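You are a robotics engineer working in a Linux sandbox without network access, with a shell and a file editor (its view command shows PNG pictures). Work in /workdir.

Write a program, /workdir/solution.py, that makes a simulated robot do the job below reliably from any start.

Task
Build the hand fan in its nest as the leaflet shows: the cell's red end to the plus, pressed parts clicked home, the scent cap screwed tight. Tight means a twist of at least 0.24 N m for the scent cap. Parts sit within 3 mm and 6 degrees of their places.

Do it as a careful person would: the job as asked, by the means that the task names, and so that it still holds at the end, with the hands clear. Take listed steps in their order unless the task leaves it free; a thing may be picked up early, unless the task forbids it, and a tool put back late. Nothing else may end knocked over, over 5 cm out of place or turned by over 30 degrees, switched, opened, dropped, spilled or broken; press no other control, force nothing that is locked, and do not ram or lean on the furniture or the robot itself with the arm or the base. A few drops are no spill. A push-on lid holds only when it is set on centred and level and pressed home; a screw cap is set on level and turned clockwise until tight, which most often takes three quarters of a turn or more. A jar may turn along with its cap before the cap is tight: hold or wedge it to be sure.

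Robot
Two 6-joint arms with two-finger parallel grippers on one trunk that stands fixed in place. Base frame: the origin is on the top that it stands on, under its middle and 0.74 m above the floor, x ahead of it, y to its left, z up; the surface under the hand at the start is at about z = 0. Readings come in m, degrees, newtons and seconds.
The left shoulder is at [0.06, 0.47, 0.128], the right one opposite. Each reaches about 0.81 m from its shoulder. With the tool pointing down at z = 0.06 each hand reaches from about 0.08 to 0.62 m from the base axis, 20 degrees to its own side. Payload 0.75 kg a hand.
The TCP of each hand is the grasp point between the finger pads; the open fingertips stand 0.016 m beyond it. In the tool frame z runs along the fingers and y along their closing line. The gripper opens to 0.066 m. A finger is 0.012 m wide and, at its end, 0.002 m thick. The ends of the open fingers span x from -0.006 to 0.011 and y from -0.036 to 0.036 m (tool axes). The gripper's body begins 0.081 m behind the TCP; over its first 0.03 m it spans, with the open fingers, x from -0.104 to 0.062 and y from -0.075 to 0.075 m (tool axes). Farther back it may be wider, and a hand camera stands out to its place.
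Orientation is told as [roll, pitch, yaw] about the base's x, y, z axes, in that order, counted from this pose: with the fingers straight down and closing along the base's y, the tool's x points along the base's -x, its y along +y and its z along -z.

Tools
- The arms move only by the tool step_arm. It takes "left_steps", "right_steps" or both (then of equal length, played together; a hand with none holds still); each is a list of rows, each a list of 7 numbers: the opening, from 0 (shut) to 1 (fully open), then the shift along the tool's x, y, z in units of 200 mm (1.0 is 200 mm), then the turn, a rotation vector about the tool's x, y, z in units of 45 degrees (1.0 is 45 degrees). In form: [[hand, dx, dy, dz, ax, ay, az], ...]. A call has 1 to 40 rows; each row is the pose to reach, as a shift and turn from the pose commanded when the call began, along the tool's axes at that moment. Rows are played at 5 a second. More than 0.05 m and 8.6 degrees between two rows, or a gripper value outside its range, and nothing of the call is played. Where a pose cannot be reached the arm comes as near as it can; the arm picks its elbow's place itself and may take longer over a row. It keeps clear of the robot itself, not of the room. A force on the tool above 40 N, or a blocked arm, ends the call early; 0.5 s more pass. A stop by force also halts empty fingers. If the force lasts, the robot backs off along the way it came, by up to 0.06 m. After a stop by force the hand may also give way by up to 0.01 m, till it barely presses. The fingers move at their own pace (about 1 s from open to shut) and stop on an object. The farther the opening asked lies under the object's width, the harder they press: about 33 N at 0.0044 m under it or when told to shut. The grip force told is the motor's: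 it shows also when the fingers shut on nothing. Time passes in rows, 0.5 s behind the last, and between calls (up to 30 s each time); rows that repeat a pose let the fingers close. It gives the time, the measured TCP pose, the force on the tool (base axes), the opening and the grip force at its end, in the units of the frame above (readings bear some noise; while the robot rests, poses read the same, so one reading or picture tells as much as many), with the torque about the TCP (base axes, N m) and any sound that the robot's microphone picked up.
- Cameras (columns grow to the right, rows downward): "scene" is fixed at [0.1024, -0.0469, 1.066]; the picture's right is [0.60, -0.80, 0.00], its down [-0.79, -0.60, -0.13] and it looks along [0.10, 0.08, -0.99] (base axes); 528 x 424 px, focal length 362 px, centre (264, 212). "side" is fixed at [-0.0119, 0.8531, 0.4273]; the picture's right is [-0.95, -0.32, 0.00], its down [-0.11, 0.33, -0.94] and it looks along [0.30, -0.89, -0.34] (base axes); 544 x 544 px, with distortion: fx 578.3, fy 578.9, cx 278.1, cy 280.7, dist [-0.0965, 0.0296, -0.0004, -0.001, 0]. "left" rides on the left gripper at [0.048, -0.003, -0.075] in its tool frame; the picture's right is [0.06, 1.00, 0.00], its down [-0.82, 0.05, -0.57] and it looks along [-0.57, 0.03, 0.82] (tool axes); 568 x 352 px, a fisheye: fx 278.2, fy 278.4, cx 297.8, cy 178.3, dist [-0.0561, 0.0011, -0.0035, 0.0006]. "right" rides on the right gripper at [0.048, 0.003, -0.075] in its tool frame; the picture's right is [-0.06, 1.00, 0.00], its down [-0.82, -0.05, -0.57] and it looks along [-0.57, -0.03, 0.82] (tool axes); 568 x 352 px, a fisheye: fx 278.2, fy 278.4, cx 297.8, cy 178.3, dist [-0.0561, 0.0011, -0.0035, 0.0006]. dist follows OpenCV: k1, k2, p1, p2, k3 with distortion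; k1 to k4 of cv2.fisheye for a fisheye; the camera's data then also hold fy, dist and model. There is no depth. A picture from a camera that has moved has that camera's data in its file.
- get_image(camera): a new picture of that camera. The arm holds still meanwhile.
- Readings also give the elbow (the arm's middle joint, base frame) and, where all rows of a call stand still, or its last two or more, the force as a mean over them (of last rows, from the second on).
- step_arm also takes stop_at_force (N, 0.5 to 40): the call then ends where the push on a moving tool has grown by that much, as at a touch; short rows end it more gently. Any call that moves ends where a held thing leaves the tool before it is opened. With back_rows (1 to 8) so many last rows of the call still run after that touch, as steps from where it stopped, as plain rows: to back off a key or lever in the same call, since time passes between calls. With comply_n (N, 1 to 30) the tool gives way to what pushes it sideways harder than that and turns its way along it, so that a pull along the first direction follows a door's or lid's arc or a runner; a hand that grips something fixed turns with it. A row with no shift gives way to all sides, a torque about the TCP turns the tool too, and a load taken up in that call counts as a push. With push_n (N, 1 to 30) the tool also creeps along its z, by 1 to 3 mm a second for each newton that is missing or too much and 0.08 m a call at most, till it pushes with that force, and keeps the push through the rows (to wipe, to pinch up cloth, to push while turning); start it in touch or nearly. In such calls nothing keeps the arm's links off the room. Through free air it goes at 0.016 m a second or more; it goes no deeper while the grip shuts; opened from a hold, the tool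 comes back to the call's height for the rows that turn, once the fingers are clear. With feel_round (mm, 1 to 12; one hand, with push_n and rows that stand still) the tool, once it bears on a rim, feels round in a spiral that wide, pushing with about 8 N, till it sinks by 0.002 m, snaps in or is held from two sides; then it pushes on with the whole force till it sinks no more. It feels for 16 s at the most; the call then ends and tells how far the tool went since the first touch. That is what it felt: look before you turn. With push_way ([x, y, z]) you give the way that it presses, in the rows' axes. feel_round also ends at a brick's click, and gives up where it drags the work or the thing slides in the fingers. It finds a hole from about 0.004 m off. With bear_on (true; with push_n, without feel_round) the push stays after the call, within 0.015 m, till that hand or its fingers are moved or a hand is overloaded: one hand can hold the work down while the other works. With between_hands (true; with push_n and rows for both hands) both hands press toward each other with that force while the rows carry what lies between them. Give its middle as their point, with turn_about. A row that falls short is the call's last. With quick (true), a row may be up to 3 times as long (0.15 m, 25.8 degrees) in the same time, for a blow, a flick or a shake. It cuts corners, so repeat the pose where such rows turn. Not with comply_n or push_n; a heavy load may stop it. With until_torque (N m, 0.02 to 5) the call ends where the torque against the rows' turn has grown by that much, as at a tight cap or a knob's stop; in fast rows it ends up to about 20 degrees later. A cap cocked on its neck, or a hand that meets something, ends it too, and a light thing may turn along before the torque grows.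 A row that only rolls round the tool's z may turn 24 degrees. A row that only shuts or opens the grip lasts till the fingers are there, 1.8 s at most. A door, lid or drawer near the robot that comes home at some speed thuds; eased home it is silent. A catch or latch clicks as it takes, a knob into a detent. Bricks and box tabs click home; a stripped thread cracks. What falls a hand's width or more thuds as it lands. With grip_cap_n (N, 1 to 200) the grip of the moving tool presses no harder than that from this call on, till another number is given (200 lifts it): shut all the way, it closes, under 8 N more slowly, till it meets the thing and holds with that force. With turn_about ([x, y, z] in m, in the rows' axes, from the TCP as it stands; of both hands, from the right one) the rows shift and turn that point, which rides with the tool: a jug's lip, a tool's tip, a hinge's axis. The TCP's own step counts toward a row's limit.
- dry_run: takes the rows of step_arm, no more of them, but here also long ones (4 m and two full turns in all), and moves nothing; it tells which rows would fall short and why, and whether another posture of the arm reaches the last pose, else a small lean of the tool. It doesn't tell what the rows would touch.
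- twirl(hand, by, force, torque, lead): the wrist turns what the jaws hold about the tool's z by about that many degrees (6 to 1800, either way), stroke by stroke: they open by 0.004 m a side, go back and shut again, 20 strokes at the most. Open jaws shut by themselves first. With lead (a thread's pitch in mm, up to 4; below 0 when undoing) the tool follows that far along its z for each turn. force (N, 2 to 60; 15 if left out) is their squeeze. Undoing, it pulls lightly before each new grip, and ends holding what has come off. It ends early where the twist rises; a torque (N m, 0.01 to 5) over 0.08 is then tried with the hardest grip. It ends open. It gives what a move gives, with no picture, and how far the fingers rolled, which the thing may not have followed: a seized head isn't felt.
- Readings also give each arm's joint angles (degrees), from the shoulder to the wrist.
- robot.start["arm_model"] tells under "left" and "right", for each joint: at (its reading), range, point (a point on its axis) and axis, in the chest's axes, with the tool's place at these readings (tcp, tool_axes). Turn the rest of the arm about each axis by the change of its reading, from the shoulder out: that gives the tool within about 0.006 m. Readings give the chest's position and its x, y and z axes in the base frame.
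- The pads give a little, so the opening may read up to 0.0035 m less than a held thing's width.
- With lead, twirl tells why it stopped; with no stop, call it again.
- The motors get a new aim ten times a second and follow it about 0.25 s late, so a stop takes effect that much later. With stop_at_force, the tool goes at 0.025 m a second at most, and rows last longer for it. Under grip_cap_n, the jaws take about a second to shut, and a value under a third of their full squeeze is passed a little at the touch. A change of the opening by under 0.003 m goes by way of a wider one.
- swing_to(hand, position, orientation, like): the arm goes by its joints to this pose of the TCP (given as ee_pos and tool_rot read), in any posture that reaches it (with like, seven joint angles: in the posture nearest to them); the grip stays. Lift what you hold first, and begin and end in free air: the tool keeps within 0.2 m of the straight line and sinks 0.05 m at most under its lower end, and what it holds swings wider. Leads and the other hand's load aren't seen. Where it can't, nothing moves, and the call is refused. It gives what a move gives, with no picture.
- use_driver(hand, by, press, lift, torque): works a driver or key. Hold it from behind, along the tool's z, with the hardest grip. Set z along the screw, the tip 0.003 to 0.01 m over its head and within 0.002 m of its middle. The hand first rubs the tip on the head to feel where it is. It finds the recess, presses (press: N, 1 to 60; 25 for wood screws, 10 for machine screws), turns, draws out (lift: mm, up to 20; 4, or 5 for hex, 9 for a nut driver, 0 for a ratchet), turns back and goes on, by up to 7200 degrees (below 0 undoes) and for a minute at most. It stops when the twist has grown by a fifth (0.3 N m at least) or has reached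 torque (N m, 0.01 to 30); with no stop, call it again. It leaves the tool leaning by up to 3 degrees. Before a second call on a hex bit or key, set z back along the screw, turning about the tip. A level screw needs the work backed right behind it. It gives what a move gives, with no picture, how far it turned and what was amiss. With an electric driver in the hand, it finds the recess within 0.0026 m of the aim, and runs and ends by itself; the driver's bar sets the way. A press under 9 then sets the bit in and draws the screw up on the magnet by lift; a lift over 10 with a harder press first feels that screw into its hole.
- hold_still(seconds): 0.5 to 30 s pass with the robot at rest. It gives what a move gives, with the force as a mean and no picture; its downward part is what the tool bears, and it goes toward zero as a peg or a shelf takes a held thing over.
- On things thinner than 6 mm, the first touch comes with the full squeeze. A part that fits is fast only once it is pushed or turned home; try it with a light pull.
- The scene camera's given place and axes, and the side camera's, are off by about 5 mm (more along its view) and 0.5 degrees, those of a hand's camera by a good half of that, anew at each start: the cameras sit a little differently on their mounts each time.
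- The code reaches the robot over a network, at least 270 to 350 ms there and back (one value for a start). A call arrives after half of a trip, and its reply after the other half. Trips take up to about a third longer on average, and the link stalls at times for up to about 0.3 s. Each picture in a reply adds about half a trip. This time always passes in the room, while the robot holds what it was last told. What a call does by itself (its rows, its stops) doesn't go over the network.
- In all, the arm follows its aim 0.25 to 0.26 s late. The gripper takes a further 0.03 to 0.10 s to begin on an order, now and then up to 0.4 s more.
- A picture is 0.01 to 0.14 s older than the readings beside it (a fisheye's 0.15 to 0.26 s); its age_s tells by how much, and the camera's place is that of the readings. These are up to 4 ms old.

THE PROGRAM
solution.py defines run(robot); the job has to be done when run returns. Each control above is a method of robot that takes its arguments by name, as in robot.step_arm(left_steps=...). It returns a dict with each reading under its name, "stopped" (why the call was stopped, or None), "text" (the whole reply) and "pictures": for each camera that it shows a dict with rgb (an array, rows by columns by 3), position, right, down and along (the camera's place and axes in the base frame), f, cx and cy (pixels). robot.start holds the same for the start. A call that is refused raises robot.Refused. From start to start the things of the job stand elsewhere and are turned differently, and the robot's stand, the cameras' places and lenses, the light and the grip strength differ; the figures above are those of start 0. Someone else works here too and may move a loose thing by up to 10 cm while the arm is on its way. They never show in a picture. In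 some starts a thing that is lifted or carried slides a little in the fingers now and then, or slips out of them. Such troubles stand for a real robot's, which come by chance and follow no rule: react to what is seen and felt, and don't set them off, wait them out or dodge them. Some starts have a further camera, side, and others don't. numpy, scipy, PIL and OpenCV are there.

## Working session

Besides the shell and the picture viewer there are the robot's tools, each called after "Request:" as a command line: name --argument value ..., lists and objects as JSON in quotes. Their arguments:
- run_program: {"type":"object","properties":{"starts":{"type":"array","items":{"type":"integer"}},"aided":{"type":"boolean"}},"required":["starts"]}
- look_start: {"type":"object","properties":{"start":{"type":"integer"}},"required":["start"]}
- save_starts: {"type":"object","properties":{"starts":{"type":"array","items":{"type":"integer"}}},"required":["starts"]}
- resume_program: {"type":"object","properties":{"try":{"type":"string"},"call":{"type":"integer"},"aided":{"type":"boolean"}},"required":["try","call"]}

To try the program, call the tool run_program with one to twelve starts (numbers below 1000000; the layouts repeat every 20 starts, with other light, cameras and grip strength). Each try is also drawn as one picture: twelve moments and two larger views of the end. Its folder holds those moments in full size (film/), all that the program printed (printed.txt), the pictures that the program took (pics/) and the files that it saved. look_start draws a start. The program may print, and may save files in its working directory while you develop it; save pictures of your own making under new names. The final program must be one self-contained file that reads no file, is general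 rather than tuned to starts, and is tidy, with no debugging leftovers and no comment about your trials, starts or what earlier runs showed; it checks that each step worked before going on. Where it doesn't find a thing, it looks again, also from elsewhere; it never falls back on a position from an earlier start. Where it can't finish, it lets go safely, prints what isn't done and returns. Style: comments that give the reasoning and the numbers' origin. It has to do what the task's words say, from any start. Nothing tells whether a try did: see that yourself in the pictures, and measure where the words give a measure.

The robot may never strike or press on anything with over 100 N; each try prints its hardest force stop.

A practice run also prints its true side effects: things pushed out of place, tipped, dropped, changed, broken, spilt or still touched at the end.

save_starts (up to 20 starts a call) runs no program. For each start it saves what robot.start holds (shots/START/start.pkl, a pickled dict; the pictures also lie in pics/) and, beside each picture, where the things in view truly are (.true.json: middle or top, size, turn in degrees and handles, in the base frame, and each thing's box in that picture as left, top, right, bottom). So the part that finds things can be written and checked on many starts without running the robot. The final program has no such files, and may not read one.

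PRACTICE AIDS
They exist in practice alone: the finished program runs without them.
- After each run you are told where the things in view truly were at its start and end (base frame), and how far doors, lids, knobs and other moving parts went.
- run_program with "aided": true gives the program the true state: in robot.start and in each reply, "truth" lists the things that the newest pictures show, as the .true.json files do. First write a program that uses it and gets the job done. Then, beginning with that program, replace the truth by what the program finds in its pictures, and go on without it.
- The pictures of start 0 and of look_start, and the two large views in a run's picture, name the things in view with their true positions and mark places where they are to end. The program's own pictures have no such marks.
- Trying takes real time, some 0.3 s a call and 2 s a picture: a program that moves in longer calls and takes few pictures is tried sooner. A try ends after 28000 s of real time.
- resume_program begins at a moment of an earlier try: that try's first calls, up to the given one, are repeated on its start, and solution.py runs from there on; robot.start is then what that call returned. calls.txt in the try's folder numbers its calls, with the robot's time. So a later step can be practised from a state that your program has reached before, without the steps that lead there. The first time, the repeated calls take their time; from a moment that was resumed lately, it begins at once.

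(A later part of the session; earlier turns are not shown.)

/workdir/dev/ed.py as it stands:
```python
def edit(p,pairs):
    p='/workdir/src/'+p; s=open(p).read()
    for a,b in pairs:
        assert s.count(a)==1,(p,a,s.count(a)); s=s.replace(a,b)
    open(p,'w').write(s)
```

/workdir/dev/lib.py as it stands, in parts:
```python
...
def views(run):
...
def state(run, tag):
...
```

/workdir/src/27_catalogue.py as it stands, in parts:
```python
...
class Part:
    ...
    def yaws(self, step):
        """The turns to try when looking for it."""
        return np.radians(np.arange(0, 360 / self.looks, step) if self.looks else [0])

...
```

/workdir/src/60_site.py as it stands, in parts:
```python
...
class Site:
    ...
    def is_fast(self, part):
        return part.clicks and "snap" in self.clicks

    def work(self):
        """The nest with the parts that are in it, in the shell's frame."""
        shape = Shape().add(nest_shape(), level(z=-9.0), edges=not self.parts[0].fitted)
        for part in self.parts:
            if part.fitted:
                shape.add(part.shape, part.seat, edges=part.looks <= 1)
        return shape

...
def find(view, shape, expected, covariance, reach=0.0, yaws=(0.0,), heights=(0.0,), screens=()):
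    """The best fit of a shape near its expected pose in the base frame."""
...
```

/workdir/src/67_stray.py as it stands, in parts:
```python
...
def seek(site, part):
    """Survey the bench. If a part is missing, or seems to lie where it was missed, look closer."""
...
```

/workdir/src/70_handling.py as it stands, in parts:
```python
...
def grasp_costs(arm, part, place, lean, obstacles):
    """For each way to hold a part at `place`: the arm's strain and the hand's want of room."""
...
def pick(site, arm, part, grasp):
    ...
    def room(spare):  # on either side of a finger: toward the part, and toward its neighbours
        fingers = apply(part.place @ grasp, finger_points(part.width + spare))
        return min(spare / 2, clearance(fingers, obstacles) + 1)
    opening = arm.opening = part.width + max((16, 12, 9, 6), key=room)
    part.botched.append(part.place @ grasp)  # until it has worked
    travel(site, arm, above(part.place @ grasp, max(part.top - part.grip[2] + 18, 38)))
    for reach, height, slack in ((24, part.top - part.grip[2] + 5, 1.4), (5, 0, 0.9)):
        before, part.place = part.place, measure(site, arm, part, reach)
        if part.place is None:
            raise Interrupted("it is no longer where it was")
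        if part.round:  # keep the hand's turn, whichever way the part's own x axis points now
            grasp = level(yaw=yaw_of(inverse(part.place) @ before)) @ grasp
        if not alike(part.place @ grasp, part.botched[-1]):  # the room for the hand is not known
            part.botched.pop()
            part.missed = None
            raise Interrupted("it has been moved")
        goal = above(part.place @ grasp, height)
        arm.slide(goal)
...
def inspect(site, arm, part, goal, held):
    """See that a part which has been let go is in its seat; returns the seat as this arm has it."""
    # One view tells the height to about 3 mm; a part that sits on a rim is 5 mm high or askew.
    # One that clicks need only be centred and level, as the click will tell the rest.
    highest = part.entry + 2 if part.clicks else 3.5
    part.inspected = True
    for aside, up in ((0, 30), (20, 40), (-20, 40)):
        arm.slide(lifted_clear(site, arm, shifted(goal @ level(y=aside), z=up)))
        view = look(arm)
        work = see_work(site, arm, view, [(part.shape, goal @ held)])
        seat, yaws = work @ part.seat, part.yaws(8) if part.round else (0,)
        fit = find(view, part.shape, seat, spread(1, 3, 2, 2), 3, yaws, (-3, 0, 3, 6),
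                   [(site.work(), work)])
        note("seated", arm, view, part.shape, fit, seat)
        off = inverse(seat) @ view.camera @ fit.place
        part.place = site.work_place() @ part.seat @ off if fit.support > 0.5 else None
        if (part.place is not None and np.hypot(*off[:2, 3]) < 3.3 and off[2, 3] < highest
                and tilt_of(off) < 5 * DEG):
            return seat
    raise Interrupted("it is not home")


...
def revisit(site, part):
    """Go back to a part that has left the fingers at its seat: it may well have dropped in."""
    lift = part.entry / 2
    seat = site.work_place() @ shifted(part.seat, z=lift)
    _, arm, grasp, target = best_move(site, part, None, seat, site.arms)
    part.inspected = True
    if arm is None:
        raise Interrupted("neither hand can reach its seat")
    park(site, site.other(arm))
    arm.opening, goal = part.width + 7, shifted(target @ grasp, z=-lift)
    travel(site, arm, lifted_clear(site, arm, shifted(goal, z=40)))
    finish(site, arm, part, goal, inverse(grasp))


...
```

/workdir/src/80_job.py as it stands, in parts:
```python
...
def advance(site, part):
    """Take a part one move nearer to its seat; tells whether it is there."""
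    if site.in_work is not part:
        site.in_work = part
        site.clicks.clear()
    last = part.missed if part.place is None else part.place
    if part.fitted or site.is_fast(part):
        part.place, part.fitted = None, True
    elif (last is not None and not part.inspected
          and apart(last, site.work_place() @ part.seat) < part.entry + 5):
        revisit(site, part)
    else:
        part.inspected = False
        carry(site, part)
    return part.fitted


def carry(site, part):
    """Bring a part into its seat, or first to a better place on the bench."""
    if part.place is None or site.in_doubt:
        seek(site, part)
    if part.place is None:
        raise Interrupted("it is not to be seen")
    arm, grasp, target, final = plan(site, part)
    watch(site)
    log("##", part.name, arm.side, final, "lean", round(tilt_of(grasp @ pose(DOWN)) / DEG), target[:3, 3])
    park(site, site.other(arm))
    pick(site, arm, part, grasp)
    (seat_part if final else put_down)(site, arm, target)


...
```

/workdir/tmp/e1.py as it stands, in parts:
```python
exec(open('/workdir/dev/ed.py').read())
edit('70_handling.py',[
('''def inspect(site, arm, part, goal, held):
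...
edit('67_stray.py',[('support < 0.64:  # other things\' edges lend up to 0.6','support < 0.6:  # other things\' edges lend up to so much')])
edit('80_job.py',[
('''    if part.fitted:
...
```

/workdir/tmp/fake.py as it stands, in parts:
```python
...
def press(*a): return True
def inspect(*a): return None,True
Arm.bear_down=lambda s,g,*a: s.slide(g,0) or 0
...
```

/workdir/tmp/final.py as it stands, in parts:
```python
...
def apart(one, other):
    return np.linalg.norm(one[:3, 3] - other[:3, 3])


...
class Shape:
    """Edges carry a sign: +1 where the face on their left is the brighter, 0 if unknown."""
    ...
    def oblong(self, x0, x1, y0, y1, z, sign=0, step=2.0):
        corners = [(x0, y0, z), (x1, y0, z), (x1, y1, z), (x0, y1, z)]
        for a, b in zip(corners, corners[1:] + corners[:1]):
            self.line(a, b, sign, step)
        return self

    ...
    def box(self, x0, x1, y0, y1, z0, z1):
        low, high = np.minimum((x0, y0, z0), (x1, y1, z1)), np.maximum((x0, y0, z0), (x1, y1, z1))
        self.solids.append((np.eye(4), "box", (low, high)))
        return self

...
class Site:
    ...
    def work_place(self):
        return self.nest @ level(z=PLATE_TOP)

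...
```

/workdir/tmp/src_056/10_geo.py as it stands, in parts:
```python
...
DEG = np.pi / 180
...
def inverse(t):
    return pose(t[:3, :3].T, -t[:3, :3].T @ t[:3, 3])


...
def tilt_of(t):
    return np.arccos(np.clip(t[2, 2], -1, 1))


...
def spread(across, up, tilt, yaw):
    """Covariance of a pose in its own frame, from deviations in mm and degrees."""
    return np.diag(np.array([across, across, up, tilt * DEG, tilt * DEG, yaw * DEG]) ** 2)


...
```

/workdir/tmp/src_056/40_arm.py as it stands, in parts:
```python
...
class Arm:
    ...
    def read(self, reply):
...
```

```bash
cd /workdir; cat dev/lib.py | head -60; ls runs | tail -25; cat tmp/stray.py | head -40
```

```text
import os;os.environ["OMP_NUM_THREADS"]=os.environ["OPENBLAS_NUM_THREADS"]="1"
import sys,pickle,json,glob,os,time
sys.path.insert(0,'/workdir/dev')
import edge as old, geo as oldgeo
for f in sorted(glob.glob('/workdir/src/[1-3]*.py')): exec(compile(open(f).read(),f,'exec'))
np.set_printoptions(suppress=True,linewidth=170,precision=2)
def mm(T): T=T.copy();T[:3,3]*=1000;return T
def overlay(v,items,box=None,s=3,gam=0.75):
    pts=[]
    for (sh,pl,*scr),col in zip(items,[(0,0,255),(0,255,255),(255,255,0),(255,0,255)]*3):
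        e=v.visible_edges(sh,pl,*scr);pts.append((v.trace(e,pl)[0],col))
    if box is None:
        u=pts[0][0] if len(pts[0][0]) else np.array([[284,176.]]);c=(u.max(0)+u.min(0))/2;h=int((u.max(0)-u.min(0)).max()/2+12)
    else: c,h=box
    s=s/(2*h);M=np.array([[s,0,-s*(c[0]-h)],[0,s,-s*(c[1]-h)]]);n=int(round(2*h*s))
    o=cv2.warpAffine((255*(v.rgb[...,::-1]/255.)**gam).astype(np.uint8),M,(n,n),flags=cv2.INTER_CUBIC)
    for uv,col in pts:
        for p in uv@M[:,:2].T+M[:,2]: cv2.circle(o,tuple(np.round(p*8).astype(int).tolist()),9,col,-1,cv2.LINE_AA,3)
    return o
def sheet(ims,C,out='/workdir/tmp/a.png'):
    h=max(i.shape[0] for i in ims);w=max(i.shape[1] for i in ims)
    ims=[cv2.copyMakeBorder(i,0,h-i.shape[0],0,w-i.shape[1],0) for i in ims]
    while len(ims)%C: ims.append(ims[0]*0)
    cv2.imwrite(out,np.vstack([np.hstack(ims[i:i+C]) for i in range(0,len(ims),C)]))
def ba(build,params,obs,sig=1.0,reaches=(4,3,3,2,2,2),fixed=()):
    """obs: list of dict(view,place,prior,cov[,screens]); fits params and places"""
    names=[n for n in params if n not in fixed];p=dict(params);p0=dict(params)
    for reach in reaches:
        sh=build(**p);var=[build(**{**p,n:p[n]+1e-3}) for n in names]
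        H=np.eye(len(names))/sig**2;g=-np.array([p[n]-p0[n] for n in names])/sig**2;errs=[]
        for o in obs:
            v=o['view'];f=v.refine(sh,o['place'],o['prior'],o['cov'],o.get('screens',()),(reach,reach));o['place']=pl=f.place;o['fit']=f
            eye=inverse(pl)[:3,3];E=sh.edges_from(eye);vis=v.visible_edges(sh,pl,o.get('screens',()))
            if len(vis)<8: continue
            keys={r.tobytes() for r in vis};ok=np.array([r.tobytes() in keys for r in E]);E=E[ok]
            px,n=v.trace(E,pl);off,h=v.steps(px,n,E[:,6],reach);P=apply(pl,E[:,:3])
            sl=np.stack([((v.lens.project(P+.01*a)-px)*n).sum(1)/.01 for a in pl[:3,:3].T],1);J=np.c_[sl,np.cross(E[:,:3],sl)]
            K=[]
            for s2 in var:
                E2=s2.edges_from(eye)
                K.append(((E2[ok,:3]-E[:,:3])*sl).sum(1)/1e-3 if len(E2)==len(ok) else np.zeros(len(E)))
            K=np.array(K).T;sc=max(.4,reach/5);w=np.clip((h-2.5)/9.5,0,1)/(1+(off/sc)**2)/(2*sc)**2
            S=np.linalg.inv(o['cov']);A=J.T@(J*w[:,None])+S;B=J.T@(K*w[:,None]);ga=J.T@(w*off)-S@to_twist(inverse(o['prior'])@pl)
            H+=K.T@(K*w[:,None])-B.T@np.linalg.solve(A,B);g+=K.T@(w*off)-B.T@np.linalg.solve(A,ga);errs.append(np.abs(off[h>4]))
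        d=np.linalg.solve(H,g)
        for n,x in zip(names,d): p[n]+=x
    sd=np.sqrt(np.diag(np.linalg.inv(H)))
    print('med',np.median(np.concatenate(errs)).round(3),'support',np.array([o['fit'].support for o in obs]))
    print(', '.join(f'{n}={p[n]:.2f}' for n in p));print('sd>0.15:',{n:round(s,2) for n,s in zip(names,sd) if s>.15})
    return p
def old_views(run):
    L=pickle.load(open(f'/workdir/runs/{run}/log.pkl','rb'))
    if isinstance(L,tuple): L=L[0]
    MT={}
    for h in('left','right'):
        c=[l for l in L if l['hand']==h and l['name']=='fingers'] or [l for l in L if l['hand']==h and l['name'] in('short cell','power key','scent pad')]
        MT[h]=old.fit_mount([(l['pic'],l['read'][h+'_width']) for l in c],h)
    out=[]
    for l in L:
        h=l['hand'];T=oldgeo.tool_pose(l['read'],h);v=View(l['pic'],mm(T@MT[h]));v.name=l['name'];v.hand=h;v.tool=mm(T);v.mount=mm(MT[h]);v.l=l
054_start103
054_start104
054_start105
054_start106
054_start107
054_start108
054_start109
054_start110
054_start111
055_start112
055_start113
055_start114
055_start115
055_start116
055_start117
055_start118
055_start119
056_start112
056_start113
056_start114
056_start115
056_start116
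056_start117
056_start118
056_start119
exec(open('/workdir/dev/lib.py').read())
def log(*a): pass
cases=[]
for r in sorted(glob.glob('/workdir/runs/053_*')):
    run=os.path.basename(r); V=[v for v in views(run) if v.name.startswith('drop')]
    for k,g in itertools.groupby(V,lambda v:(v.name,tuple(v.expected[:3,3]))): cases.append((run,list(g)))
def setup(run,vs):
    site=state(run,'done-1'); T={}
    for v in vs:
        for t in v.truth: T[t['name']]=t
    name=vs[0].name[5:]
    for p,f in zip(site.parts,vs[0].fitted):
        p.fitted=f; t=T.get(p.name)
        p.place=true_place(t) if t and not f and p.name!=name and t['centre'][2]*1000<p.top/2+3 and (t['tilt']<5 or 'cell' in p.name) else None
    site.fixtures=[]
    return site,[p for p in site.parts if p.name==name][0],T.get(name)
if __name__=='__main__':
  sel=[int(a) for a in sys.argv[1:]]; out={}
  for i,(run,vs) in enumerate(cases):
    if sel and i not in sel: continue
    site,part,t=setup(run,vs); t0=time.time(); G=guesses(part,vs,vs[0].expected[:3,3],site.obstacles()); t1=time.time()
    R=[agreed(part,vs,g,[(site.work(),site.work_place())]) for g in G]; k=int(np.argmax([r[0] for r in R])); s,pl=R[k]
    mid=apply(pl,np.mean(part.shape.bounds(),0)); c=np.array(t['centre'])*1000 if t else mid*0
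    print(i,run[-2:],part.name,len(vs),'true tilt',t and t['tilt'],'| rank',k,'sup %.2f'%s,'tilt %.0f'%(tilt_of(pl)/DEG),'err',(mid-c).round(),'%.0f+%.0fs'%(t1-t0,time.time()-t1),flush=True)
    pickle.dump((G,R),open(f'/workdir/tmp/stray_{i}.pkl','wb'))
```

```bash
cd /workdir; sed -n 60,120p dev/lib.py; nproc; cat > tmp/absent.py <<'EOF'
exec(open('/workdir/dev/lib.py').read())
def log(*a): pass
def note(*a): pass
for run in sys.argv[1:]:
    V=views(run); site=state(run,'done-1')
    for i,v in enumerate(V):
        if v.name!='seated': continue
        k=v.fitted.index(False) if False in v.fitted else None
        if k is None: continue
        w=V[i-1]; work=w.camera@w.place
        for j in range(k,min(k+3,11)):
            part=site.parts[j]
            for n,p in enumerate(site.parts): p.fitted=n<min(j,k+1)
            seat=work@part.seat; yaws=part.yaws(8) if part.round else (0,)
            fit=find(v,part.shape,seat,spread(1,3,2,2),3,yaws,(-3,0,3,6),[(site.work(),work)])
            off=inverse(seat)@v.camera@fit.place
            if j<=k+1: print('PRESENT' if j==k else 'absent ',part.name.split()[-1],run[-3:],'sup %.2f'%fit.support,fit.count,off[:3,3].round(1),'tilt %.1f'%(tilt_of(off)/DEG),flush=True)
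EOF
for g in "100 101 102" "103 104 105" "106 107 108" "109 110 111"; do python3 tmp/absent.py $(for s in $g; do echo 054_start$s; done) > tmp/abs_${g:0:3}.txt 2>&1 & done; wait; cat tmp/abs_1*.txt | sort | awk '{print}' | head -150
```

```text
        h=l['hand'];T=oldgeo.tool_pose(l['read'],h);v=View(l['pic'],mm(T@MT[h]));v.name=l['name'];v.hand=h;v.tool=mm(T);v.mount=mm(MT[h]);v.l=l
        v.usable[old.finger_mask(oldgeo.Lens(l['pic']),MT[h],l['read'][h+'_width'],v.rgb.shape)]=0;out.append(v)
    return out
def sweep(vp,sh,x0,x1,y0,y1,z,s=8,grid=10,gam=.8):
    X,Y=np.meshgrid(np.arange(x0,x1,1/s),np.arange(y1,y0,-1/s));P=np.stack([X,Y,X*0+z],-1).reshape(-1,3);acc=0;W=1e-9
    for v,pl in vp:
        C=apply(pl,P);w=v.shows(C)*1.
        if sh is not None: w*=~sh.hides(P,inverse(pl)[:3,3])
        w*=(100/np.linalg.norm(C,axis=1))**3
        acc=acc+sample(v.rgb.astype(np.float32),v.lens.project(C),cv2.INTER_CUBIC)*w[:,None];W=W+w[:,None]
    o=(255*np.clip((acc/W).reshape(X.shape+(3,))[...,::-1]/255,0,1)**gam).astype(np.uint8).copy()
    for x in range(int(np.ceil(x0/grid))*grid,int(x1),grid):
        cv2.putText(o,str(x),(int((x-x0)*s)-8,10),0,.35,(0,255,255),1)
        for y in range(int(np.ceil(y0/grid))*grid,int(y1),grid): cv2.circle(o,(int((x-x0)*s),int((y1-y)*s)),1,(0,255,255),-1)
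    cv2.putText(o,f'z={z}',(2,o.shape[0]-5),0,.5,(0,0,255),1)
    return o
for f in sorted(glob.glob('/workdir/src/[4-8]*.py')): exec(compile(open(f).read(),f,'exec'))
def views(run):
    out=[]
    for d in pickle.load(open(glob.glob(f'/workdir/runs/{run}*/views.pkl')[0],'rb')):
        v=View(dict(rgb=d['rgb'],f=1,cx=0,cy=0),d['camera']);v.lens.__dict__.update(d['lens'])
        v.usable=np.unpackbits(d['usable'])[:v.usable.size].reshape(v.usable.shape)
        for k in d:
            if k not in('rgb','lens','usable'): setattr(v,k,d[k])
        out.append(v)
    return out
PARTS={p.name:p for p in parts_of_the_fan()}
def label(im,t): cv2.putText(im,t,(3,14),0,.5,(0,255,255),1);return im

def log(*a): print(*a)
def note(*a): pass
def survey_data(run):
    st=pickle.load(open(glob.glob(f'/workdir/runs/{run}*/state_sighted.pkl')[0],'rb'))
    class R: pass
    r=R(); r.start=st['start']; site=Site(r)
    for a,d in zip(site.arms,st['arms']): a.__dict__.update(d)
    site.nest=st['nest']; V=[v for v in views(run) if v.name=='survey']; T={}
    for v in V:
        v.arm=site.arms[v.side=='right']; v.raw=v.camera; v.camera=v.arm.tool(v.q)@v.arm.mount
        for t in v.truth: T[t['name']]=t
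    return site,V,T
def true_place(t):
    p=level(t['centre'][0]*1000,t['centre'][1]*1000,0,(t['yaw']+(0 if 'impeller' in t['name'] else 90))*DEG)
    return p@level(52.5) if t['name']=='front shell' else p
def state(run, tag):
    st=pickle.load(open(glob.glob(f'/workdir/runs/{run}*/state_{tag}.pkl')[0],'rb'))
    class R: pass
    r=R(); r.start=st['start']; site=Site(r)
    for a,d in zip(site.arms,st['arms']): a.__dict__.update(d)
    for p,(place,fitted,seat) in zip(site.parts,st['parts']): p.place,p.fitted=place,fitted
    site.nest,site.fixtures=st['nest'],[]
    for kind,d,p in st['fixtures']:
        s=object.__new__(globals()[kind]); s.__dict__.update(d); site.fixtures.append((s,p))
    return site
def surveys_of(run):
    """all surveys of a run: (site, views, truth)"""
    site=state(run,'done-1' if glob.glob(f'/workdir/runs/{run}*/state_done-1.pkl') else 'sighted'); V=[v for v in views(run) if v.name=='survey']; out=[]
    for k in range(0,len(V)-13,14):
        T={}
        for v in V[k:k+14]:
            v.arm=site.arms[v.side=='right']; v.camera=v.arm.tool(v.q)@v.arm.mount
2
PRESENT board 100 sup 0.75 248 [-0.3 -0.6  0.5] tilt 0.3
PRESENT board 101 sup 0.75 253 [-0.3  0.6  0.7] tilt 0.1
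PRESENT board 102 sup 0.75 242 [0.1 0.5 0.5] tilt 0.3
PRESENT board 103 sup 0.71 231 [-0.9  0.4  1.3] tilt 0.4
PRESENT board 104 sup 0.64 260 [ 0.2 -0.3  0.4] tilt 0.5
PRESENT board 105 sup 0.64 205 [ 0.7 -0.2  1.6] tilt 0.3
PRESENT board 106 sup 0.74 245 [ 0.3 -0.1  0.9] tilt 0.2
PRESENT board 107 sup 0.73 217 [-0.3 -0.3  0.6] tilt 0.3
PRESENT board 108 sup 0.71 235 [-0.3  0.4  1.5] tilt 0.6
PRESENT board 109 sup 0.61 256 [-0.1 -0.6  1.2] tilt 0.5
PRESENT board 110 sup 0.75 248 [0.3 0.8 0.5] tilt 0.9
PRESENT board 111 sup 0.73 266 [ 0.1 -0.6  0.3] tilt 0.3
PRESENT impeller 101 sup 0.94 158 [-0.9  0.6  2.9] tilt 0.3
PRESENT impeller 102 sup 0.93 155 [-0.3  0.9  2.4] tilt 0.3
PRESENT impeller 104 sup 0.93 156 [-1.  1.  3.] tilt 0.4
PRESENT impeller 106 sup 0.89 151 [-0.9  0.6  2.9] tilt 0.3
PRESENT impeller 109 sup 0.94 156 [-0.7  0.2  2.3] tilt 0.2
PRESENT impeller 111 sup 0.93 152 [-1.2  0.4  2.6] tilt 0.5
PRESENT key 100 sup 1.00 53 [ 1.1  0.  -1.5] tilt 1.0
PRESENT key 101 sup 0.98 53 [ 1.7 -0.1 -2.8] tilt 0.5
PRESENT key 102 sup 0.98 53 [ 1.7  0.1 -2.4] tilt 1.5
PRESENT key 103 sup 0.91 53 [ 1.4 -0.2 -1.9] tilt 1.2
PRESENT key 104 sup 1.00 53 [ 0.5 -0.1 -1. ] tilt 0.1
PRESENT key 105 sup 0.96 53 [ 1.8 -0.  -3. ] tilt 0.7
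PRESENT key 106 sup 1.00 53 [ 1.7 -0.3 -1.9] tilt 0.9
PRESENT key 107 sup 0.96 53 [ 1.2 -0.1 -1.5] tilt 0.1
PRESENT key 108 sup 1.00 53 [ 0.6 -0.1 -1. ] tilt 0.6
PRESENT key 109 sup 1.00 53 [-0.8 -0.1 -2.8] tilt 0.3
PRESENT key 110 sup 1.00 53 [-0.9 -0.  -3.3] tilt 0.9
PRESENT key 111 sup 0.96 53 [-0.8 -0.4 -2.8] tilt 0.7
PRESENT pad 100 sup 0.96 54 [ 1.8  1.5 -1.3] tilt 2.1
PRESENT pad 101 sup 0.87 54 [ 2.  -1.9 -2.8] tilt 3.1
PRESENT pad 102 sup 0.93 54 [ 0.2 -1.4 -1.8] tilt 1.4
PRESENT pad 103 sup 0.91 54 [ 1.2  0.4 -1.1] tilt 1.6
PRESENT pad 104 sup 0.93 54 [ 0.7  1.2 -1.4] tilt 1.5
PRESENT pad 105 sup 0.96 54 [ 0.9  0.5 -1.7] tilt 0.9
PRESENT pad 106 sup 1.00 54 [ 0.5 -0.9 -2.1] tilt 1.1
PRESENT pad 107 sup 0.98 54 [ 0.4 -1.2 -2.3] tilt 0.9
PRESENT pad 108 sup 0.93 54 [ 0.5  1.  -0.5] tilt 1.6
PRESENT pad 109 sup 0.91 54 [-0.2  0.7 -1.4] tilt 0.4
PRESENT pad 110 sup 0.94 54 [ 0.3 -0.9 -1.7] tilt 1.0
PRESENT pad 111 sup 1.00 54 [ 0.7  0.6 -1.1] tilt 0.3
PRESENT shell 100 sup 0.87 557 [-0.8 -0.1  0.2] tilt 0.4
PRESENT shell 101 sup 0.88 584 [-0.7 -0.4  0.8] tilt 0.5
PRESENT shell 102 sup 0.88 565 [-0.1  0.3  0.3] tilt 0.6
PRESENT shell 103 sup 0.88 545 [0.5 0.2 0.3] tilt 0.6
PRESENT shell 104 sup 0.91 574 [-0.3 -0.   0.4] tilt 0.5
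PRESENT shell 105 sup 0.89 563 [-0.2  0.7  0.4] tilt 0.4
PRESENT shell 106 sup 0.82 573 [ 0.5 -0.1  0.4] tilt 0.4
PRESENT shell 107 sup 0.90 569 [-0.4 -0.4  0.6] tilt 0.5
PRESENT shell 108 sup 0.84 565 [0.3 0.7 0.2] tilt 0.3
PRESENT shell 109 sup 0.87 560 [ 0.6 -0.1  1.5] tilt 0.1
PRESENT shell 110 sup 0.93 511 [-0.1  0.9  1.2] tilt 0.2
PRESENT shell 111 sup 0.84 548 [0.6 0.8 0.4] tilt 0.3
absent  board 100 sup 0.26 266 [-1.9  2.4  2.9] tilt 0.3
absent  board 101 sup 0.26 273 [-1.5 -2.7  2.1] tilt 1.4
absent  board 102 sup 0.28 264 [-0.1 -3.  -1.1] tilt 1.5
absent  board 103 sup 0.25 260 [-2.3 -2.6 -0.1] tilt 1.7
absent  board 104 sup 0.24 254 [-3.   3.7  5.8] tilt 0.2
absent  board 105 sup 0.29 225 [ 1.2 -2.9 -1.4] tilt 1.0
absent  board 106 sup 0.24 264 [-1.5 -2.8  1.4] tilt 2.4
absent  board 107 sup 0.29 279 [-3.  -2.8  1.7] tilt 1.9
absent  board 108 sup 0.29 264 [-3.1  2.4  2.2] tilt 1.5
absent  board 109 sup 0.33 259 [2.9 3.4 6.5] tilt 3.8
absent  board 110 sup 0.29 249 [2.3 3.7 5.3] tilt 2.2
absent  board 111 sup 0.31 254 [ 3.9 -2.5  1.2] tilt 2.4
absent  cap 100 sup 0.50 78 [ 0.9 -0.3 -3.6] tilt 2.0
absent  cap 101 sup 0.88 78 [-2.   1.4 -8.7] tilt 3.1
absent  cap 102 sup 0.85 78 [-1.3  2.1 -8.6] tilt 3.5
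absent  cap 103 sup 0.86 78 [-1.7 -1.3 -8.9] tilt 2.6
absent  cap 104 sup 0.92 78 [-1.4 -1.  -9.4] tilt 1.6
absent  cap 105 sup 0.87 78 [-1.3 -1.9 -8.9] tilt 3.0
absent  cap 106 sup 0.93 73 [-1.6  1.1 -8.6] tilt 2.6
absent  cap 107 sup 0.87 78 [-1.3  2.  -8.5] tilt 2.8
absent  cap 108 sup 0.86 78 [-2.  -1.6 -8.2] tilt 2.6
absent  cap 109 sup 0.90 77 [-1.  -1.3 -8.9] tilt 2.5
absent  cap 110 sup 0.83 78 [-1.2  1.7 -9. ] tilt 2.8
absent  cap 111 sup 0.61 76 [-1.9 -2.5 -5.4] tilt 1.3
absent  cell 100 sup 0.42 138 [ 2.8 -0.4 -3.3] tilt 1.5
absent  cell 101 sup 0.39 155 [ 2.4 -0.4  2.9] tilt 1.5
absent  cell 102 sup 0.43 165 [-2.9 -0.4  2.9] tilt 0.3
absent  cell 103 sup 0.51 69 [-0.4  0.5  7. ] tilt 1.5
absent  cell 104 sup 0.39 165 [-3.   3.2  3.2] tilt 0.7
absent  cell 105 sup 0.46 156 [ 0.6 -3.   2.6] tilt 0.8
absent  cell 106 sup 0.38 165 [-4.1 -2.4 -1.6] tilt 3.8
absent  cell 107 sup 0.51 85 [2.2 2.5 1.3] tilt 0.5
absent  cell 108 sup 0.53 66 [-4.2  3.  -1.7] tilt 1.7
absent  cell 109 sup 0.42 146 [ 2.8 -0.2 -2.4] tilt 1.8
absent  cell 110 sup 0.44 165 [-2.7 -0.   3.9] tilt 1.5
absent  cell 111 sup 0.41 136 [ 3.1 -0.9 -2.3] tilt 1.1
absent  key 101 sup 0.94 32 [ 0.9  0.8 -0.5] tilt 1.1
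absent  key 102 sup 0.66 53 [ 1.5 -0.2 -4.6] tilt 0.3
absent  key 104 sup 1.00 26 [ 1.   0.7 -0.9] tilt 0.7
absent  key 106 sup 0.86 81 [1.7 2.4 8.6] tilt 3.2
absent  key 109 sup 1.00 25 [ 1.1  0.1 -0.4] tilt 1.0
absent  key 111 sup 0.00 0 [ 0. -0.  0.] tilt 0.0
absent  motor 100 sup 0.23 103 [-1.8 -2.6 -3.5] tilt 1.5
absent  motor 101 sup 0.35 107 [-2.8  2.3 -1.2] tilt 1.4
absent  motor 102 sup 0.30 105 [-1.7  3.1 -2.4] tilt 1.4
absent  motor 103 sup 0.27 107 [ 0.8  2.1 -3.4] tilt 1.1
absent  motor 104 sup 0.25 107 [-1.6  2.3 -1.3] tilt 0.7
absent  motor 105 sup 0.32 103 [-1.6 -1.9 -3.1] tilt 1.4
absent  motor 106 sup 0.26 107 [ 0.7  2.1 -3.7] tilt 1.5
absent  motor 107 sup 0.35 106 [-0.4 -0.4 -2.2] tilt 2.8
absent  motor 108 sup 0.38 107 [-1.1  2.6 -1.6] tilt 2.7
absent  motor 109 sup 0.33 99 [-0.4  0.4 -0.8] tilt 0.7
absent  motor 110 sup 0.93 27 [-0.2  1.3 -1.5] tilt 0.3
absent  motor 111 sup 0.29 107 [-0.2 -2.  -3.4] tilt 1.3
```

```bash
cd /workdir; cat > tmp/e2.py <<'EOF'
exec(open('/workdir/dev/ed.py').read())
edit('70_handling.py',[
('''np.hypot(*off[:2, 3]) < 3.3 and off[2, 3] < highest
''','''np.hypot(*off[:2, 3]) < 3.3 and -4.5 < off[2, 3] < highest
'''),
('''    """Go back to a part that has left the fingers at its seat: it may well have dropped in."""''',
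 '''    """Go back to a part that has left the fingers at its seat, and may well have dropped in."""'''),
])
edit('80_job.py',[
('''    last = part.missed if part.place is None else part.place
    if part.fitted or site.is_fast(part):
        part.place, part.fitted = None, True
    elif (last is not None and not part.inspected
          and apart(last, site.work_place() @ part.seat) < part.entry + 5):
        revisit(site, part)
''','''    if part.fitted or site.is_fast(part):
        part.place, part.fitted = None, True
        return True
    if part.place is None or site.in_doubt:
        seek(site, part)
    last, seat = part.missed if part.place is None else part.place, site.work_place() @ part.seat
    if last is not None and apart(last, seat) < part.entry + 5 and not part.inspected:
        revisit(site, part)
'''),
('''    if part.place is None or site.in_doubt:
        seek(site, part)
    if part.place is None:
''','''    if part.place is None:
'''),
])
EOF
python3 tmp/e2.py; sed -i 's/^def inspect(\*a): return None,True/def inspect(site,arm,part,goal,held): return goal@held/' tmp/fake.py; python3 tmp/fake.py 1; python3 dev/final.py tmp/final.py; awk 'length>100{print FILENAME":"FNR": "$0}' src/* | grep -v "log(" 
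```

```text
1 [400.  40.] ok sheL0 motL0 impL10 keyL10 boa~L20 boaL0 celL0 cov~R0 covL0 whe~R0 wheL10 gri~R0 griL10 pad~R10 padL10 cap~R0 capL10 [('left', array([440.,  90.]))] room [23, 21] 52s
rows 295 over 0.08135593220338982 near 0.1016949152542373
src/25_parts.py:7:     s = Shape().oblong(-150.8, 52.2, -52.2, 52.2, 8.6, step=4).box(-150.8, 52.2, -52.2, 52.2, 0, 8.6)
src/40_arm.py:153:         return sag * DEG + self.learnt[:, 0] + way * np.maximum(friction * DEG + self.learnt[:, 1], 0)
src/40_arm.py:276:         """Sink toward a pose, harder whenever the hand stops, up to `most` N; returns its height."""
src/70_handling.py:40:         picks = 0 * part.grip_yaws if source is None else grasp_costs(arm, part, source, lean, obstacles)
src/70_handling.py:341:     """Push on, harder whenever the part stops sinking; tells whether it is as far in as it should be."""
src/75_cap.py:100:     """Bring the shut fingers down on the grille's rim till they stop; returns where they came from."""Traceback (most recent call last):
  File "/workdir/dev/final.py", line 6, in <module>
    assert not re.search(r'\b(log|note|checkpoint|watch|trace|truth)\(',re.sub(r'np\.log|def trace|self\.trace','',s))
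           ^^^^^^^^^^^^^^^^^^^^^^^^^^^^^^^^^^^^^^^^^^^^^^^^^^^^^^^^^^^^^^^^^^^^^^^^^^^^^^^^^^^^^^^^^^^^^^^^^^^^^^^^^^^
AssertionError
```

```bash
cd /workdir; grep -nE '\b(log|note|checkpoint|watch|trace|truth)\(' tmp/final.py; cat src/10_geo.py src/20_shape.py src/30_vision.py
```

```text
513:        logs = np.log(self.image + 12)
530:    def trace(self, edges, place):
561:            pixels, normals = self.trace(edges, place)
598:            _, normals = self.trace(edges, turned)
1520:            normals = view.trace(edges, place)[1]
import itertools
import re
from functools import partial

import cv2
import numpy as np
from scipy.optimize import least_squares
from scipy.sparse.csgraph import shortest_path
from scipy.spatial.transform import Rotation

DEG = np.pi / 180
DOWN = np.diag([-1.0, 1.0, -1.0])  # the tool's axes at orientation [0, 0, 0]


# --------------------------------------------------------------------------------------
# Rigid motions. A pose is a 4 x 4 matrix, a twist is [shift, rotation vector].
# --------------------------------------------------------------------------------------

def pose(rotation=np.eye(3), place=(0, 0, 0)):
    result = np.eye(4)
    result[:3, :3] = rotation
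    result[:3, 3] = place
    return result


def inverse(t):
    return pose(t[:3, :3].T, -t[:3, :3].T @ t[:3, 3])


def rotation_of(vector):
    return cv2.Rodrigues(np.asarray(vector, float))[0]


def vector_of(rotation):
    return Rotation.from_matrix(rotation).as_rotvec()


def from_twist(twist):
    return pose(rotation_of(twist[3:]), twist[:3])


def to_twist(t):
    return np.r_[t[:3, 3], vector_of(t[:3, :3])]


def apply(t, points):
    return np.asarray(points, float) @ t[:3, :3].T + t[:3, 3]


def level(x=0.0, y=0.0, z=0.0, yaw=0.0):
    return pose(rotation_of([0, 0, yaw]), [x, y, z])


def shifted(t, x=0.0, y=0.0, z=0.0):
    return level(x, y, z) @ t


def apart(one, other):
    return np.linalg.norm(one[:3, 3] - other[:3, 3])


def yaw_of(t):
    return np.arctan2(t[1, 0] - t[0, 1], t[0, 0] + t[1, 1])


def tilt_of(t):
    return np.arccos(np.clip(t[2, 2], -1, 1))


def wrapped(angle):
    return (angle + np.pi) % (2 * np.pi) - np.pi


def pointing(yaw, lean):
    """Tool rotation with the closing line level and the fingers leaning toward `yaw`."""
    return rotation_of([0, 0, yaw]) @ rotation_of([0, -lean, 0]) @ DOWN


def adjoint(t):
    """Matrix that carries a small twist from the frame t into t's parent frame."""
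    rotation = t[:3, :3]
    lever = np.cross(t[:3, 3], rotation.T).T
    return np.block([[rotation, lever], [np.zeros((3, 3)), rotation]])


def spread(across, up, tilt, yaw):
    """Covariance of a pose in its own frame, from deviations in mm and degrees."""
    return np.diag(np.array([across, across, up, tilt * DEG, tilt * DEG, yaw * DEG]) ** 2)


def nearest_rotation(matrix):
    u, _, vt = np.linalg.svd(np.asarray(matrix, float))
    return u @ vt


def unit(vectors):
    return vectors / (np.linalg.norm(vectors, axis=-1, keepdims=True) + 1e-12)


# --------------------------------------------------------------------------------------
# Shapes: the edges by which a thing is measured, and the solids that hide edges and
# that the hand must keep clear of.
# --------------------------------------------------------------------------------------

BRIM = 2  # sign of a top face's edge: brighter than the wall under it, where that is seen


class Shape:
    """Edges carry a sign: +1 where the face on their left is the brighter, 0 if unknown."""

    def __init__(self):
        self.edges = np.zeros((0, 7))  # point, direction, sign
        self.drums = []                # (frame, radius, z0, z1): outlines depend on the view
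        self.solids = []               # (frame, kind, sizes)
        self.box_of = (0,)             # number of solids, and their bounds

    def curve(self, points, sign=0):
        points = np.asarray(points, float)
        middles = (points[1:] + points[:-1]) / 2
        rows = np.c_[middles, unit(np.diff(points, axis=0)), np.full(len(middles), sign)]
        self.edges = np.vstack([self.edges, rows])
        return self

    def line(self, a, b, sign=0, step=2.0):
        count = int(np.linalg.norm(np.subtract(b, a)) / step + 1.37)
        return self.curve(np.linspace(a, b, count + 1), sign)

    def oblong(self, x0, x1, y0, y1, z, sign=0, step=2.0):
        corners = [(x0, y0, z), (x1, y0, z), (x1, y1, z), (x0, y1, z)]
        for a, b in zip(corners, corners[1:] + corners[:1]):
            self.line(a, b, sign, step)
        return self

    def ring(self, radius, z, sign=0, at=(0, 0), step=2.0, arc=(0, 360)):
        count = max(8, int(radius * (arc[1] - arc[0]) * DEG / step + 0.37))
        angles = (arc[0] + (arc[1] - arc[0]) * (np.arange(count) + 0.5) / count) * DEG
        c, s, zero = np.cos(angles), np.sin(angles), np.zeros(count)
        rows = np.c_[at[0] + radius * c, at[1] + radius * s, zero + z, -s, c, zero, zero + sign]
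        self.edges = np.vstack([self.edges, rows])
        return self

    def box(self, x0, x1, y0, y1, z0, z1):
        low, high = np.minimum((x0, y0, z0), (x1, y1, z1)), np.maximum((x0, y0, z0), (x1, y1, z1))
        self.solids.append((np.eye(4), "box", (low, high)))
        return self

    def tube(self, inner, outer, z0, z1, at=(0, 0), outline=False):
        self.solids.append((level(*at), "tube", (inner, outer, z0, z1)))
        if outline:
            self.drums.append((level(*at), outer, z0, z1))
        return self

    def lattice(self, outer, z0, z1):
        """Blades or spokes: they take up room but hide little."""
        self.solids.append((np.eye(4), "lattice", (0, outer, z0, z1)))
        return self

    def add(self, other, place=np.eye(4), edges=True):
        if edges:
            e = other.edges
            moved = np.c_[apply(place, e[:, :3]), e[:, 3:6] @ place[:3, :3].T, e[:, 6]]
            self.edges = np.vstack([self.edges, moved])
            self.drums += [(place @ frame, *rest) for frame, *rest in other.drums]
        self.solids += [(place @ frame, *rest) for frame, *rest in other.solids]
        return self

    def edges_from(self, eye):
        """All edges, with the two outlines of each drum as they appear from `eye`."""
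        rows = [self.edges.copy()]
        sign, view = rows[0][:, 6], eye - self.edges[:, :3]
        wall_seen = sign * (view[:, 0] * self.edges[:, 4] - view[:, 1] * self.edges[:, 3]) > 0
        sign[:] = np.where(np.abs(sign) == BRIM, np.sign(sign) * wall_seen, sign)
        for frame, radius, z0, z1 in self.drums:
            x, y, _ = apply(inverse(frame), eye)
            half = np.arccos(min(1.0, radius / max(np.hypot(x, y), 1e-6)))
            count = int((z1 - z0) / 1.5 + 1.37)
            heights = z0 + (z1 - z0) * (np.arange(count) + 0.5) / count
            for angle in np.arctan2(y, x) + np.array([half, -half]):
                points = np.c_[np.tile(radius * np.array([np.cos(angle), np.sin(angle)]),
                                       (count, 1)), heights]
                rows.append(np.c_[apply(frame, points), np.tile(frame[:3, 2], (count, 1)),
                                  np.zeros(count)])
        return np.vstack(rows)

    def hides(self, points, eye):
        """Which points lie behind a solid. Solids are shrunk so as not to hide their own edges."""
        hidden, skin = np.zeros(len(points), bool), 0.25
        for frame, kind, sizes in self.solids:
            if kind == "lattice":
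                continue
            back = inverse(frame)
            start = apply(back, points)
            way = apply(back, eye) - start
            way[np.abs(way) < 1e-9] = 1e-9
            if kind == "box":
                a, b = (sizes[0] + skin - start) / way, (sizes[1] - skin - start) / way
                enter, leave = np.minimum(a, b).max(1), np.maximum(a, b).min(1)
                hidden |= np.maximum(enter, 0) < np.minimum(leave, 1)
                continue
            inner, outer, z0, z1 = sizes
            a, b = (z0 + skin - start[:, 2]) / way[:, 2], (z1 - skin - start[:, 2]) / way[:, 2]
            speed = (way[:, :2] ** 2).sum(1)
            nearest = -(start[:, :2] * way[:, :2]).sum(1) / speed
            miss = ((start[:, :2] + nearest[:, None] * way[:, :2]) ** 2).sum(1)
            chord = np.sqrt(np.maximum((outer - skin) ** 2 - miss, 0) / speed)
            enter = np.maximum.reduce([np.minimum(a, b), nearest - chord, 0 * a])
            leave = np.minimum.reduce([np.maximum(a, b), nearest + chord, 0 * a + 1])
            bore = np.sqrt(np.maximum((inner + skin * (inner > 0)) ** 2 - miss, 0) / speed)
            hidden |= (enter < leave) & ((enter < nearest - bore) | (leave > nearest + bore))
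        return hidden

    def bounds(self):
        """Opposite corners of a box around all solids."""
        if self.box_of[0] != len(self.solids):
            corners = []
            for frame, kind, sizes in self.solids:
                low, high = sizes if kind == "box" else ((-sizes[1], -sizes[1], sizes[2]),
                                                         (sizes[1], sizes[1], sizes[3]))
                corners += list(apply(frame, list(itertools.product(*zip(low, high)))))
            self.box_of = len(self.solids), np.min(corners, 0), np.max(corners, 0)
        return self.box_of[1:]

    def distance(self, points):
        """Distance from each point to the nearest solid; below 0 inside one."""
        least = np.full(len(points), np.inf)
        for frame, kind, sizes in self.solids:
            p = apply(inverse(frame), points)
            if kind == "box":
                out = np.maximum(sizes[0] - p, p - sizes[1])
            else:
                inner, outer, z0, z1 = sizes
                r = np.hypot(p[:, 0], p[:, 1])
                out = np.c_[np.maximum(r - outer, inner - r if inner else -np.inf),
                            np.maximum(z0 - p[:, 2], p[:, 2] - z1)]
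            least = np.minimum(least, np.linalg.norm(np.maximum(out, 0), axis=1)
                               + np.minimum(out.max(1), 0))
        return least


# --------------------------------------------------------------------------------------
# Pictures, and fitting a shape's edges to them.
# --------------------------------------------------------------------------------------

class Lens:
    """OpenCV's fisheye or radial model, as the picture's data name it."""

    def __init__(self, picture):
        self.focal = np.array([picture["f"], picture.get("fy", picture["f"])], float)
        self.centre = np.array([picture["cx"], picture["cy"]], float)
        self.fisheye = picture.get("model") == "fisheye"
        self.k = np.array(picture.get("dist", np.zeros(5)), float)

    def project(self, points):
        x, y, z, k = points[..., 0], points[..., 1], points[..., 2], self.k
        if self.fisheye:
            r = np.hypot(x, y) + 1e-9
            angle = np.minimum(np.arctan2(r, z), 1.5)
            a2 = angle * angle
            gain = angle * (1 + a2 * (k[0] + a2 * (k[1] + a2 * (k[2] + a2 * k[3])))) / r
        else:
            z = np.maximum(z, 1.0)
            r2 = np.minimum((x * x + y * y) / (z * z), 1.5)
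            gain = (1 + r2 * (k[0] + r2 * (k[1] + r2 * k[4]))) / z
        return np.stack([x * gain, y * gain], -1) * self.focal + self.centre


def sample(image, pixels, mode=cv2.INTER_LINEAR):
    """The image's values at an array of (column, row) places; 0 outside it."""
    flat = np.asarray(pixels, np.float32).reshape(-1, 2)
    padded = np.zeros((-(-max(len(flat), 1) // 1024) * 1024, 2), np.float32)
    padded[:len(flat)] = flat
    values = cv2.remap(image, padded.reshape(-1, 1024, 2), None, mode)
    return values.reshape((-1,) + image.shape[2:])[:len(flat)].reshape(
        pixels.shape[:-1] + image.shape[2:])


class Fit:
    """A pose found in a picture, its covariance, and how well the edges bear it out."""

    def __init__(self, place, covariance, support, count):
        self.place, self.covariance, self.support, self.count = place, covariance, support, count


class View:
    """One picture. Poses handed to its methods are those of a shape in the camera's frame."""

    def __init__(self, picture, camera):
        self.lens = Lens(picture)
        self.camera = camera  # the camera's pose in the base frame
        self.rgb = np.asarray(picture["rgb"])[..., :3]
        self.image = cv2.GaussianBlur(self.rgb.astype(np.float32), (0, 0), 0.6)
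        self.usable = np.zeros(self.rgb.shape[:2], np.uint8)
        self.usable[3:-3, 3:-3] = 1

    def shows(self, points):
        pixels = self.lens.project(points)
        return (sample(self.usable, pixels, cv2.INTER_NEAREST) > 0) & (points[..., 2] > 10)

    def tints(self, points):
        """Log red over green, blue over green, and green at some points, less the mat's own.

        The green mat fills most of any picture of the bench, and so cancels cast and brightness.
        """
        logs = np.log(self.image + 12)
        tints = np.dstack([logs[..., 0] - logs[..., 1], logs[..., 2] - logs[..., 1], logs[..., 1]])
        mat = (tints[..., 0] < -0.3) & (tints[..., 1] < 0) & (self.usable > 0)
        mat = np.median(tints[mat], 0) if mat.sum() > 500 else (-0.66, -0.26, 4.7)
        return sample(tints, self.lens.project(points)) - mat

    def visible_edges(self, shape, place, screens=()):
        """The shape's edges that neither it nor the (shape, pose) pairs in `screens` hide."""
        eye = inverse(place)[:3, 3]
        edges = shape.edges_from(eye)
        edges = edges[self.shows(apply(place, edges[:, :3]))]
        edges = edges[~shape.hides(edges[:, :3], eye)]
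        for other, other_place in screens:
            back = inverse(other_place)
            edges = edges[~other.hides(apply(back @ place, edges[:, :3]), back[:3, 3])]
        return edges

    def trace(self, edges, place):
        """Pixels of the edges, and unit normals that point to each edge's left face."""
        points = apply(place, edges[:, :3])
        pixels = self.lens.project(points)
        along = unit(self.lens.project(points + 0.1 * edges[:, 3:6] @ place[:3, :3].T) - pixels)
        return pixels, np.c_[along[:, 1], -along[:, 0]]

    def steps(self, pixels, normals, signs, reach):
        """Offset and height of the best colour step within `reach` px along each normal."""
        offsets = np.arange(-reach - 1, reach + 1.01, 0.5)
        line = pixels[:, None] + normals[:, None] * offsets[:, None]
        along = normals[:, None, ::-1] * (1.2, -1.2)
        profile = sum(sample(self.image, line + k * along) for k in (-1, 0, 1)) / 3
        slope = profile[:, 2:] - profile[:, :-2]
        height = np.linalg.norm(slope, axis=2) / np.sqrt(3)
        offsets, middle = offsets[2:-2], height[:, 1:-1]
        merit = np.sqrt(middle) * np.exp(-0.5 * (offsets / (0.7 * reach)) ** 2)
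        merit *= (middle >= height[:, 2:]) & (middle > height[:, :-2])
        merit *= slope[:, 1:-1].sum(2) * signs[:, None] >= 0
        best, rows = merit.argmax(1), np.arange(len(pixels))
        a, b, c = (height[rows, best + k] for k in range(3))
        peak = np.clip(0.25 * (a - c) / np.minimum(a - 2 * b + c, -1e-6), -0.25, 0.25)
        return offsets[best] + peak, np.where(merit.max(1) > 0, b, 0)

    def refine(self, shape, place, prior, covariance, screens=(), reaches=(5, 4, 3, 2, 2)):
        """Gauss-Newton fit of the edges from `place` on, held by a Gaussian prior."""
        stiffness = np.linalg.inv(covariance)
        edges = self.visible_edges(shape, place, screens)
        if len(edges) < 8:
            return Fit(prior, covariance, 0.0, len(edges))
        for reach in reaches:
            pixels, normals = self.trace(edges, place)
            offsets, heights = self.steps(pixels, normals, edges[:, 6], reach)
            found = pixels + normals * offsets[:, None]
            # Steps under 2.5 grey levels are grain; from 12 on a step counts in full.
            trust = np.clip((heights - 2.5) / 9.5, 0, 1)
            scale = max(0.4, reach / 5)
            for _ in range(3):
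                points = apply(place, edges[:, :3])
                pixels = self.lens.project(points)
                error = ((found - pixels) * normals).sum(1)
                slide = np.stack([((self.lens.project(points + 0.01 * axis) - pixels)
                                   * normals).sum(1) / 0.01 for axis in place[:3, :3].T], 1)
                jacobian = np.c_[slide, np.cross(edges[:, :3], slide)]
                # Neighbouring samples share their errors, hence twice the scale as deviation.
                weight = trust / (1 + (error / scale) ** 2) / (2 * scale) ** 2
                normal = jacobian.T @ (jacobian * weight[:, None]) + stiffness
                pull = jacobian.T @ (weight * error) - stiffness @ to_twist(inverse(prior) @ place)
                place = place @ from_twist(np.linalg.solve(normal, pull))
        # A few edges fit almost anywhere, so fewer than 25 cannot give full support.
        support = np.sum((np.abs(error) < 0.9) & (heights > 4)) / max(len(edges), 25)
        return Fit(place, np.linalg.inv(normal), support, len(edges))

    def search(self, shape, place, reach, yaws=(0.0,), screens=(), keep=3):
        """The level shifts (within `reach` mm) and turns of `place` that meet the most edges."""
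        blurred = cv2.GaussianBlur(self.image, (0, 0), 1.1)
        gradient = np.dstack([cv2.Sobel(blurred, cv2.CV_32F, 1, 0) / 8,
                              cv2.Sobel(blurred, cv2.CV_32F, 0, 1) / 8])
        pitch = 2.0 * np.linalg.norm(place[:3, 3]) / self.lens.focal[0]  # 2 px on the shape
        line = np.arange(-(reach // pitch), reach // pitch + 1) * pitch
        shifts = np.array([(x, y, 0) for x in line for y in line])
        results = []
        for yaw in yaws:
            turned = place @ level(yaw=yaw)
            edges = self.visible_edges(shape, turned, screens)
            if len(edges) < 8:
                continue
            edges = edges[::len(edges) // 120 + 1]
            _, normals = self.trace(edges, turned)
            pixels = self.lens.project(apply(turned, edges[:, :3])
                                       + (shifts @ place[:3, :3].T)[:, None])
            slope = (sample(gradient[..., :3].copy(), pixels) * normals[:, :1]
                     + sample(gradient[..., 3:].copy(), pixels) * normals[:, 1:])
            height = np.linalg.norm(slope, axis=2) * (slope.sum(2) * edges[:, 6] >= 0)
            merit = (height / (height + 10)).mean(1).reshape(len(line), -1).astype(np.float32)
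            peaks = np.flatnonzero(merit >= cv2.dilate(merit, np.ones((3, 3))))
            for index in peaks[np.argsort(-merit.flat[peaks])[:keep]]:
                results.append((merit.flat[index], place @ level(*shifts[index], yaw)))
        return [found for _, found in sorted(results, key=lambda r: -r[0])[:keep]]
```

```bash
cd /workdir; cat > tmp/e3.py <<'EOF'
exec(open('/workdir/dev/ed.py').read())
edit('25_parts.py',[('''    s = Shape().oblong(-150.8, 52.2, -52.2, 52.2, 8.6, step=4).box(-150.8, 52.2, -52.2, 52.2, 0, 8.6)
''','''    plate = -150.8, 52.2, -52.2, 52.2
    s = Shape().oblong(*plate, 8.6, step=4).box(*plate, 0, 8.6)
''')])
edit('40_arm.py',[('''        return sag * DEG + self.learnt[:, 0] + way * np.maximum(friction * DEG + self.learnt[:, 1], 0)
''','''        friction = np.maximum(friction * DEG + self.learnt[:, 1], 0)
        return sag * DEG + self.learnt[:, 0] + way * friction
'''),
('''"""Sink toward a pose, harder whenever the hand stops, up to `most` N; returns its height."""''','''"""Sink toward a pose, harder at each stop, up to `most` N; returns the height over it."""''')])
edit('70_handling.py',[('''        picks = 0 * part.grip_yaws if source is None else grasp_costs(arm, part, source, lean, obstacles)
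''','''        picks = (0 * part.grip_yaws if source is None
                 else grasp_costs(arm, part, source, lean, obstacles))
'''),
('''"""Push on, harder whenever the part stops sinking; tells whether it is as far in as it should be."""''','''"""Push on, harder whenever the part stops; tells whether it is as far in as it should be."""''')])
edit('75_cap.py',[('''"""Bring the shut fingers down on the grille's rim till they stop; returns where they came from."""''','''"""Bring the shut fingers down on the grille's rim; returns the pose that they came from."""''')])
EOF
python3 tmp/e3.py; sed -i 's/self\\.trace/\\.trace/' dev/final.py; python3 dev/final.py; python3 - <<'EOF'
import ast,builtins
s=open('/workdir/solution.py').read(); t=ast.parse(s)
defs={n.name for n in ast.walk(t) if isinstance(n,(ast.FunctionDef,ast.ClassDef))}
stores={n.id for n in ast.walk(t) if isinstance(n,ast.Name) and isinstance(n.ctx,ast.Store)}|{a.arg for a in ast.walk(t) if isinstance(a,ast.arg)}|{a.asname or a.name for a in ast.walk(t) if isinstance(a,ast.alias)}|{h.name for h in ast.walk(t) if isinstance(h,ast.ExceptHandler)}
loads={n.id for n in ast.walk(t) if isinstance(n,ast.Name) and isinstance(n.ctx,ast.Load)}
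attrs={n.attr for n in ast.walk(t) if isinstance(n,ast.Attribute) and isinstance(n.ctx,ast.Load)}
print('undefined',loads-defs-stores-set(dir(builtins)))
print('unused defs',defs-loads-attrs)
print('unused attrs',{n.attr for n in ast.walk(t) if isinstance(n,ast.Attribute) and isinstance(n.ctx,ast.Store)}-attrs)
for f in ast.walk(t):
    if isinstance(f,ast.FunctionDef):
        st={n.id for n in ast.walk(f) if isinstance(n,ast.Name) and isinstance(n.ctx,ast.Store)}|{a.arg for a in f.args.args}
        ld={n.id for n in ast.walk(f) if isinstance(n,ast.Name) and isinstance(n.ctx,ast.Load)}
        if st-ld-{'_','self'}: print(f.name,'unused',st-ld-{'_','self'})
print('unused globals',{n.id for a in t.body if isinstance(a,ast.Assign) for n in ast.walk(a) if isinstance(n,ast.Name) and isinstance(n.ctx,ast.Store)}-loads)
EOF
```

```text
2274 lines; long: []
undefined set()
unused defs {'run', '__init__'}
unused attrs {'force', 'squeeze'}
see_work unused {'arm'}
run_down unused {'turned'}
unused globals set()
```

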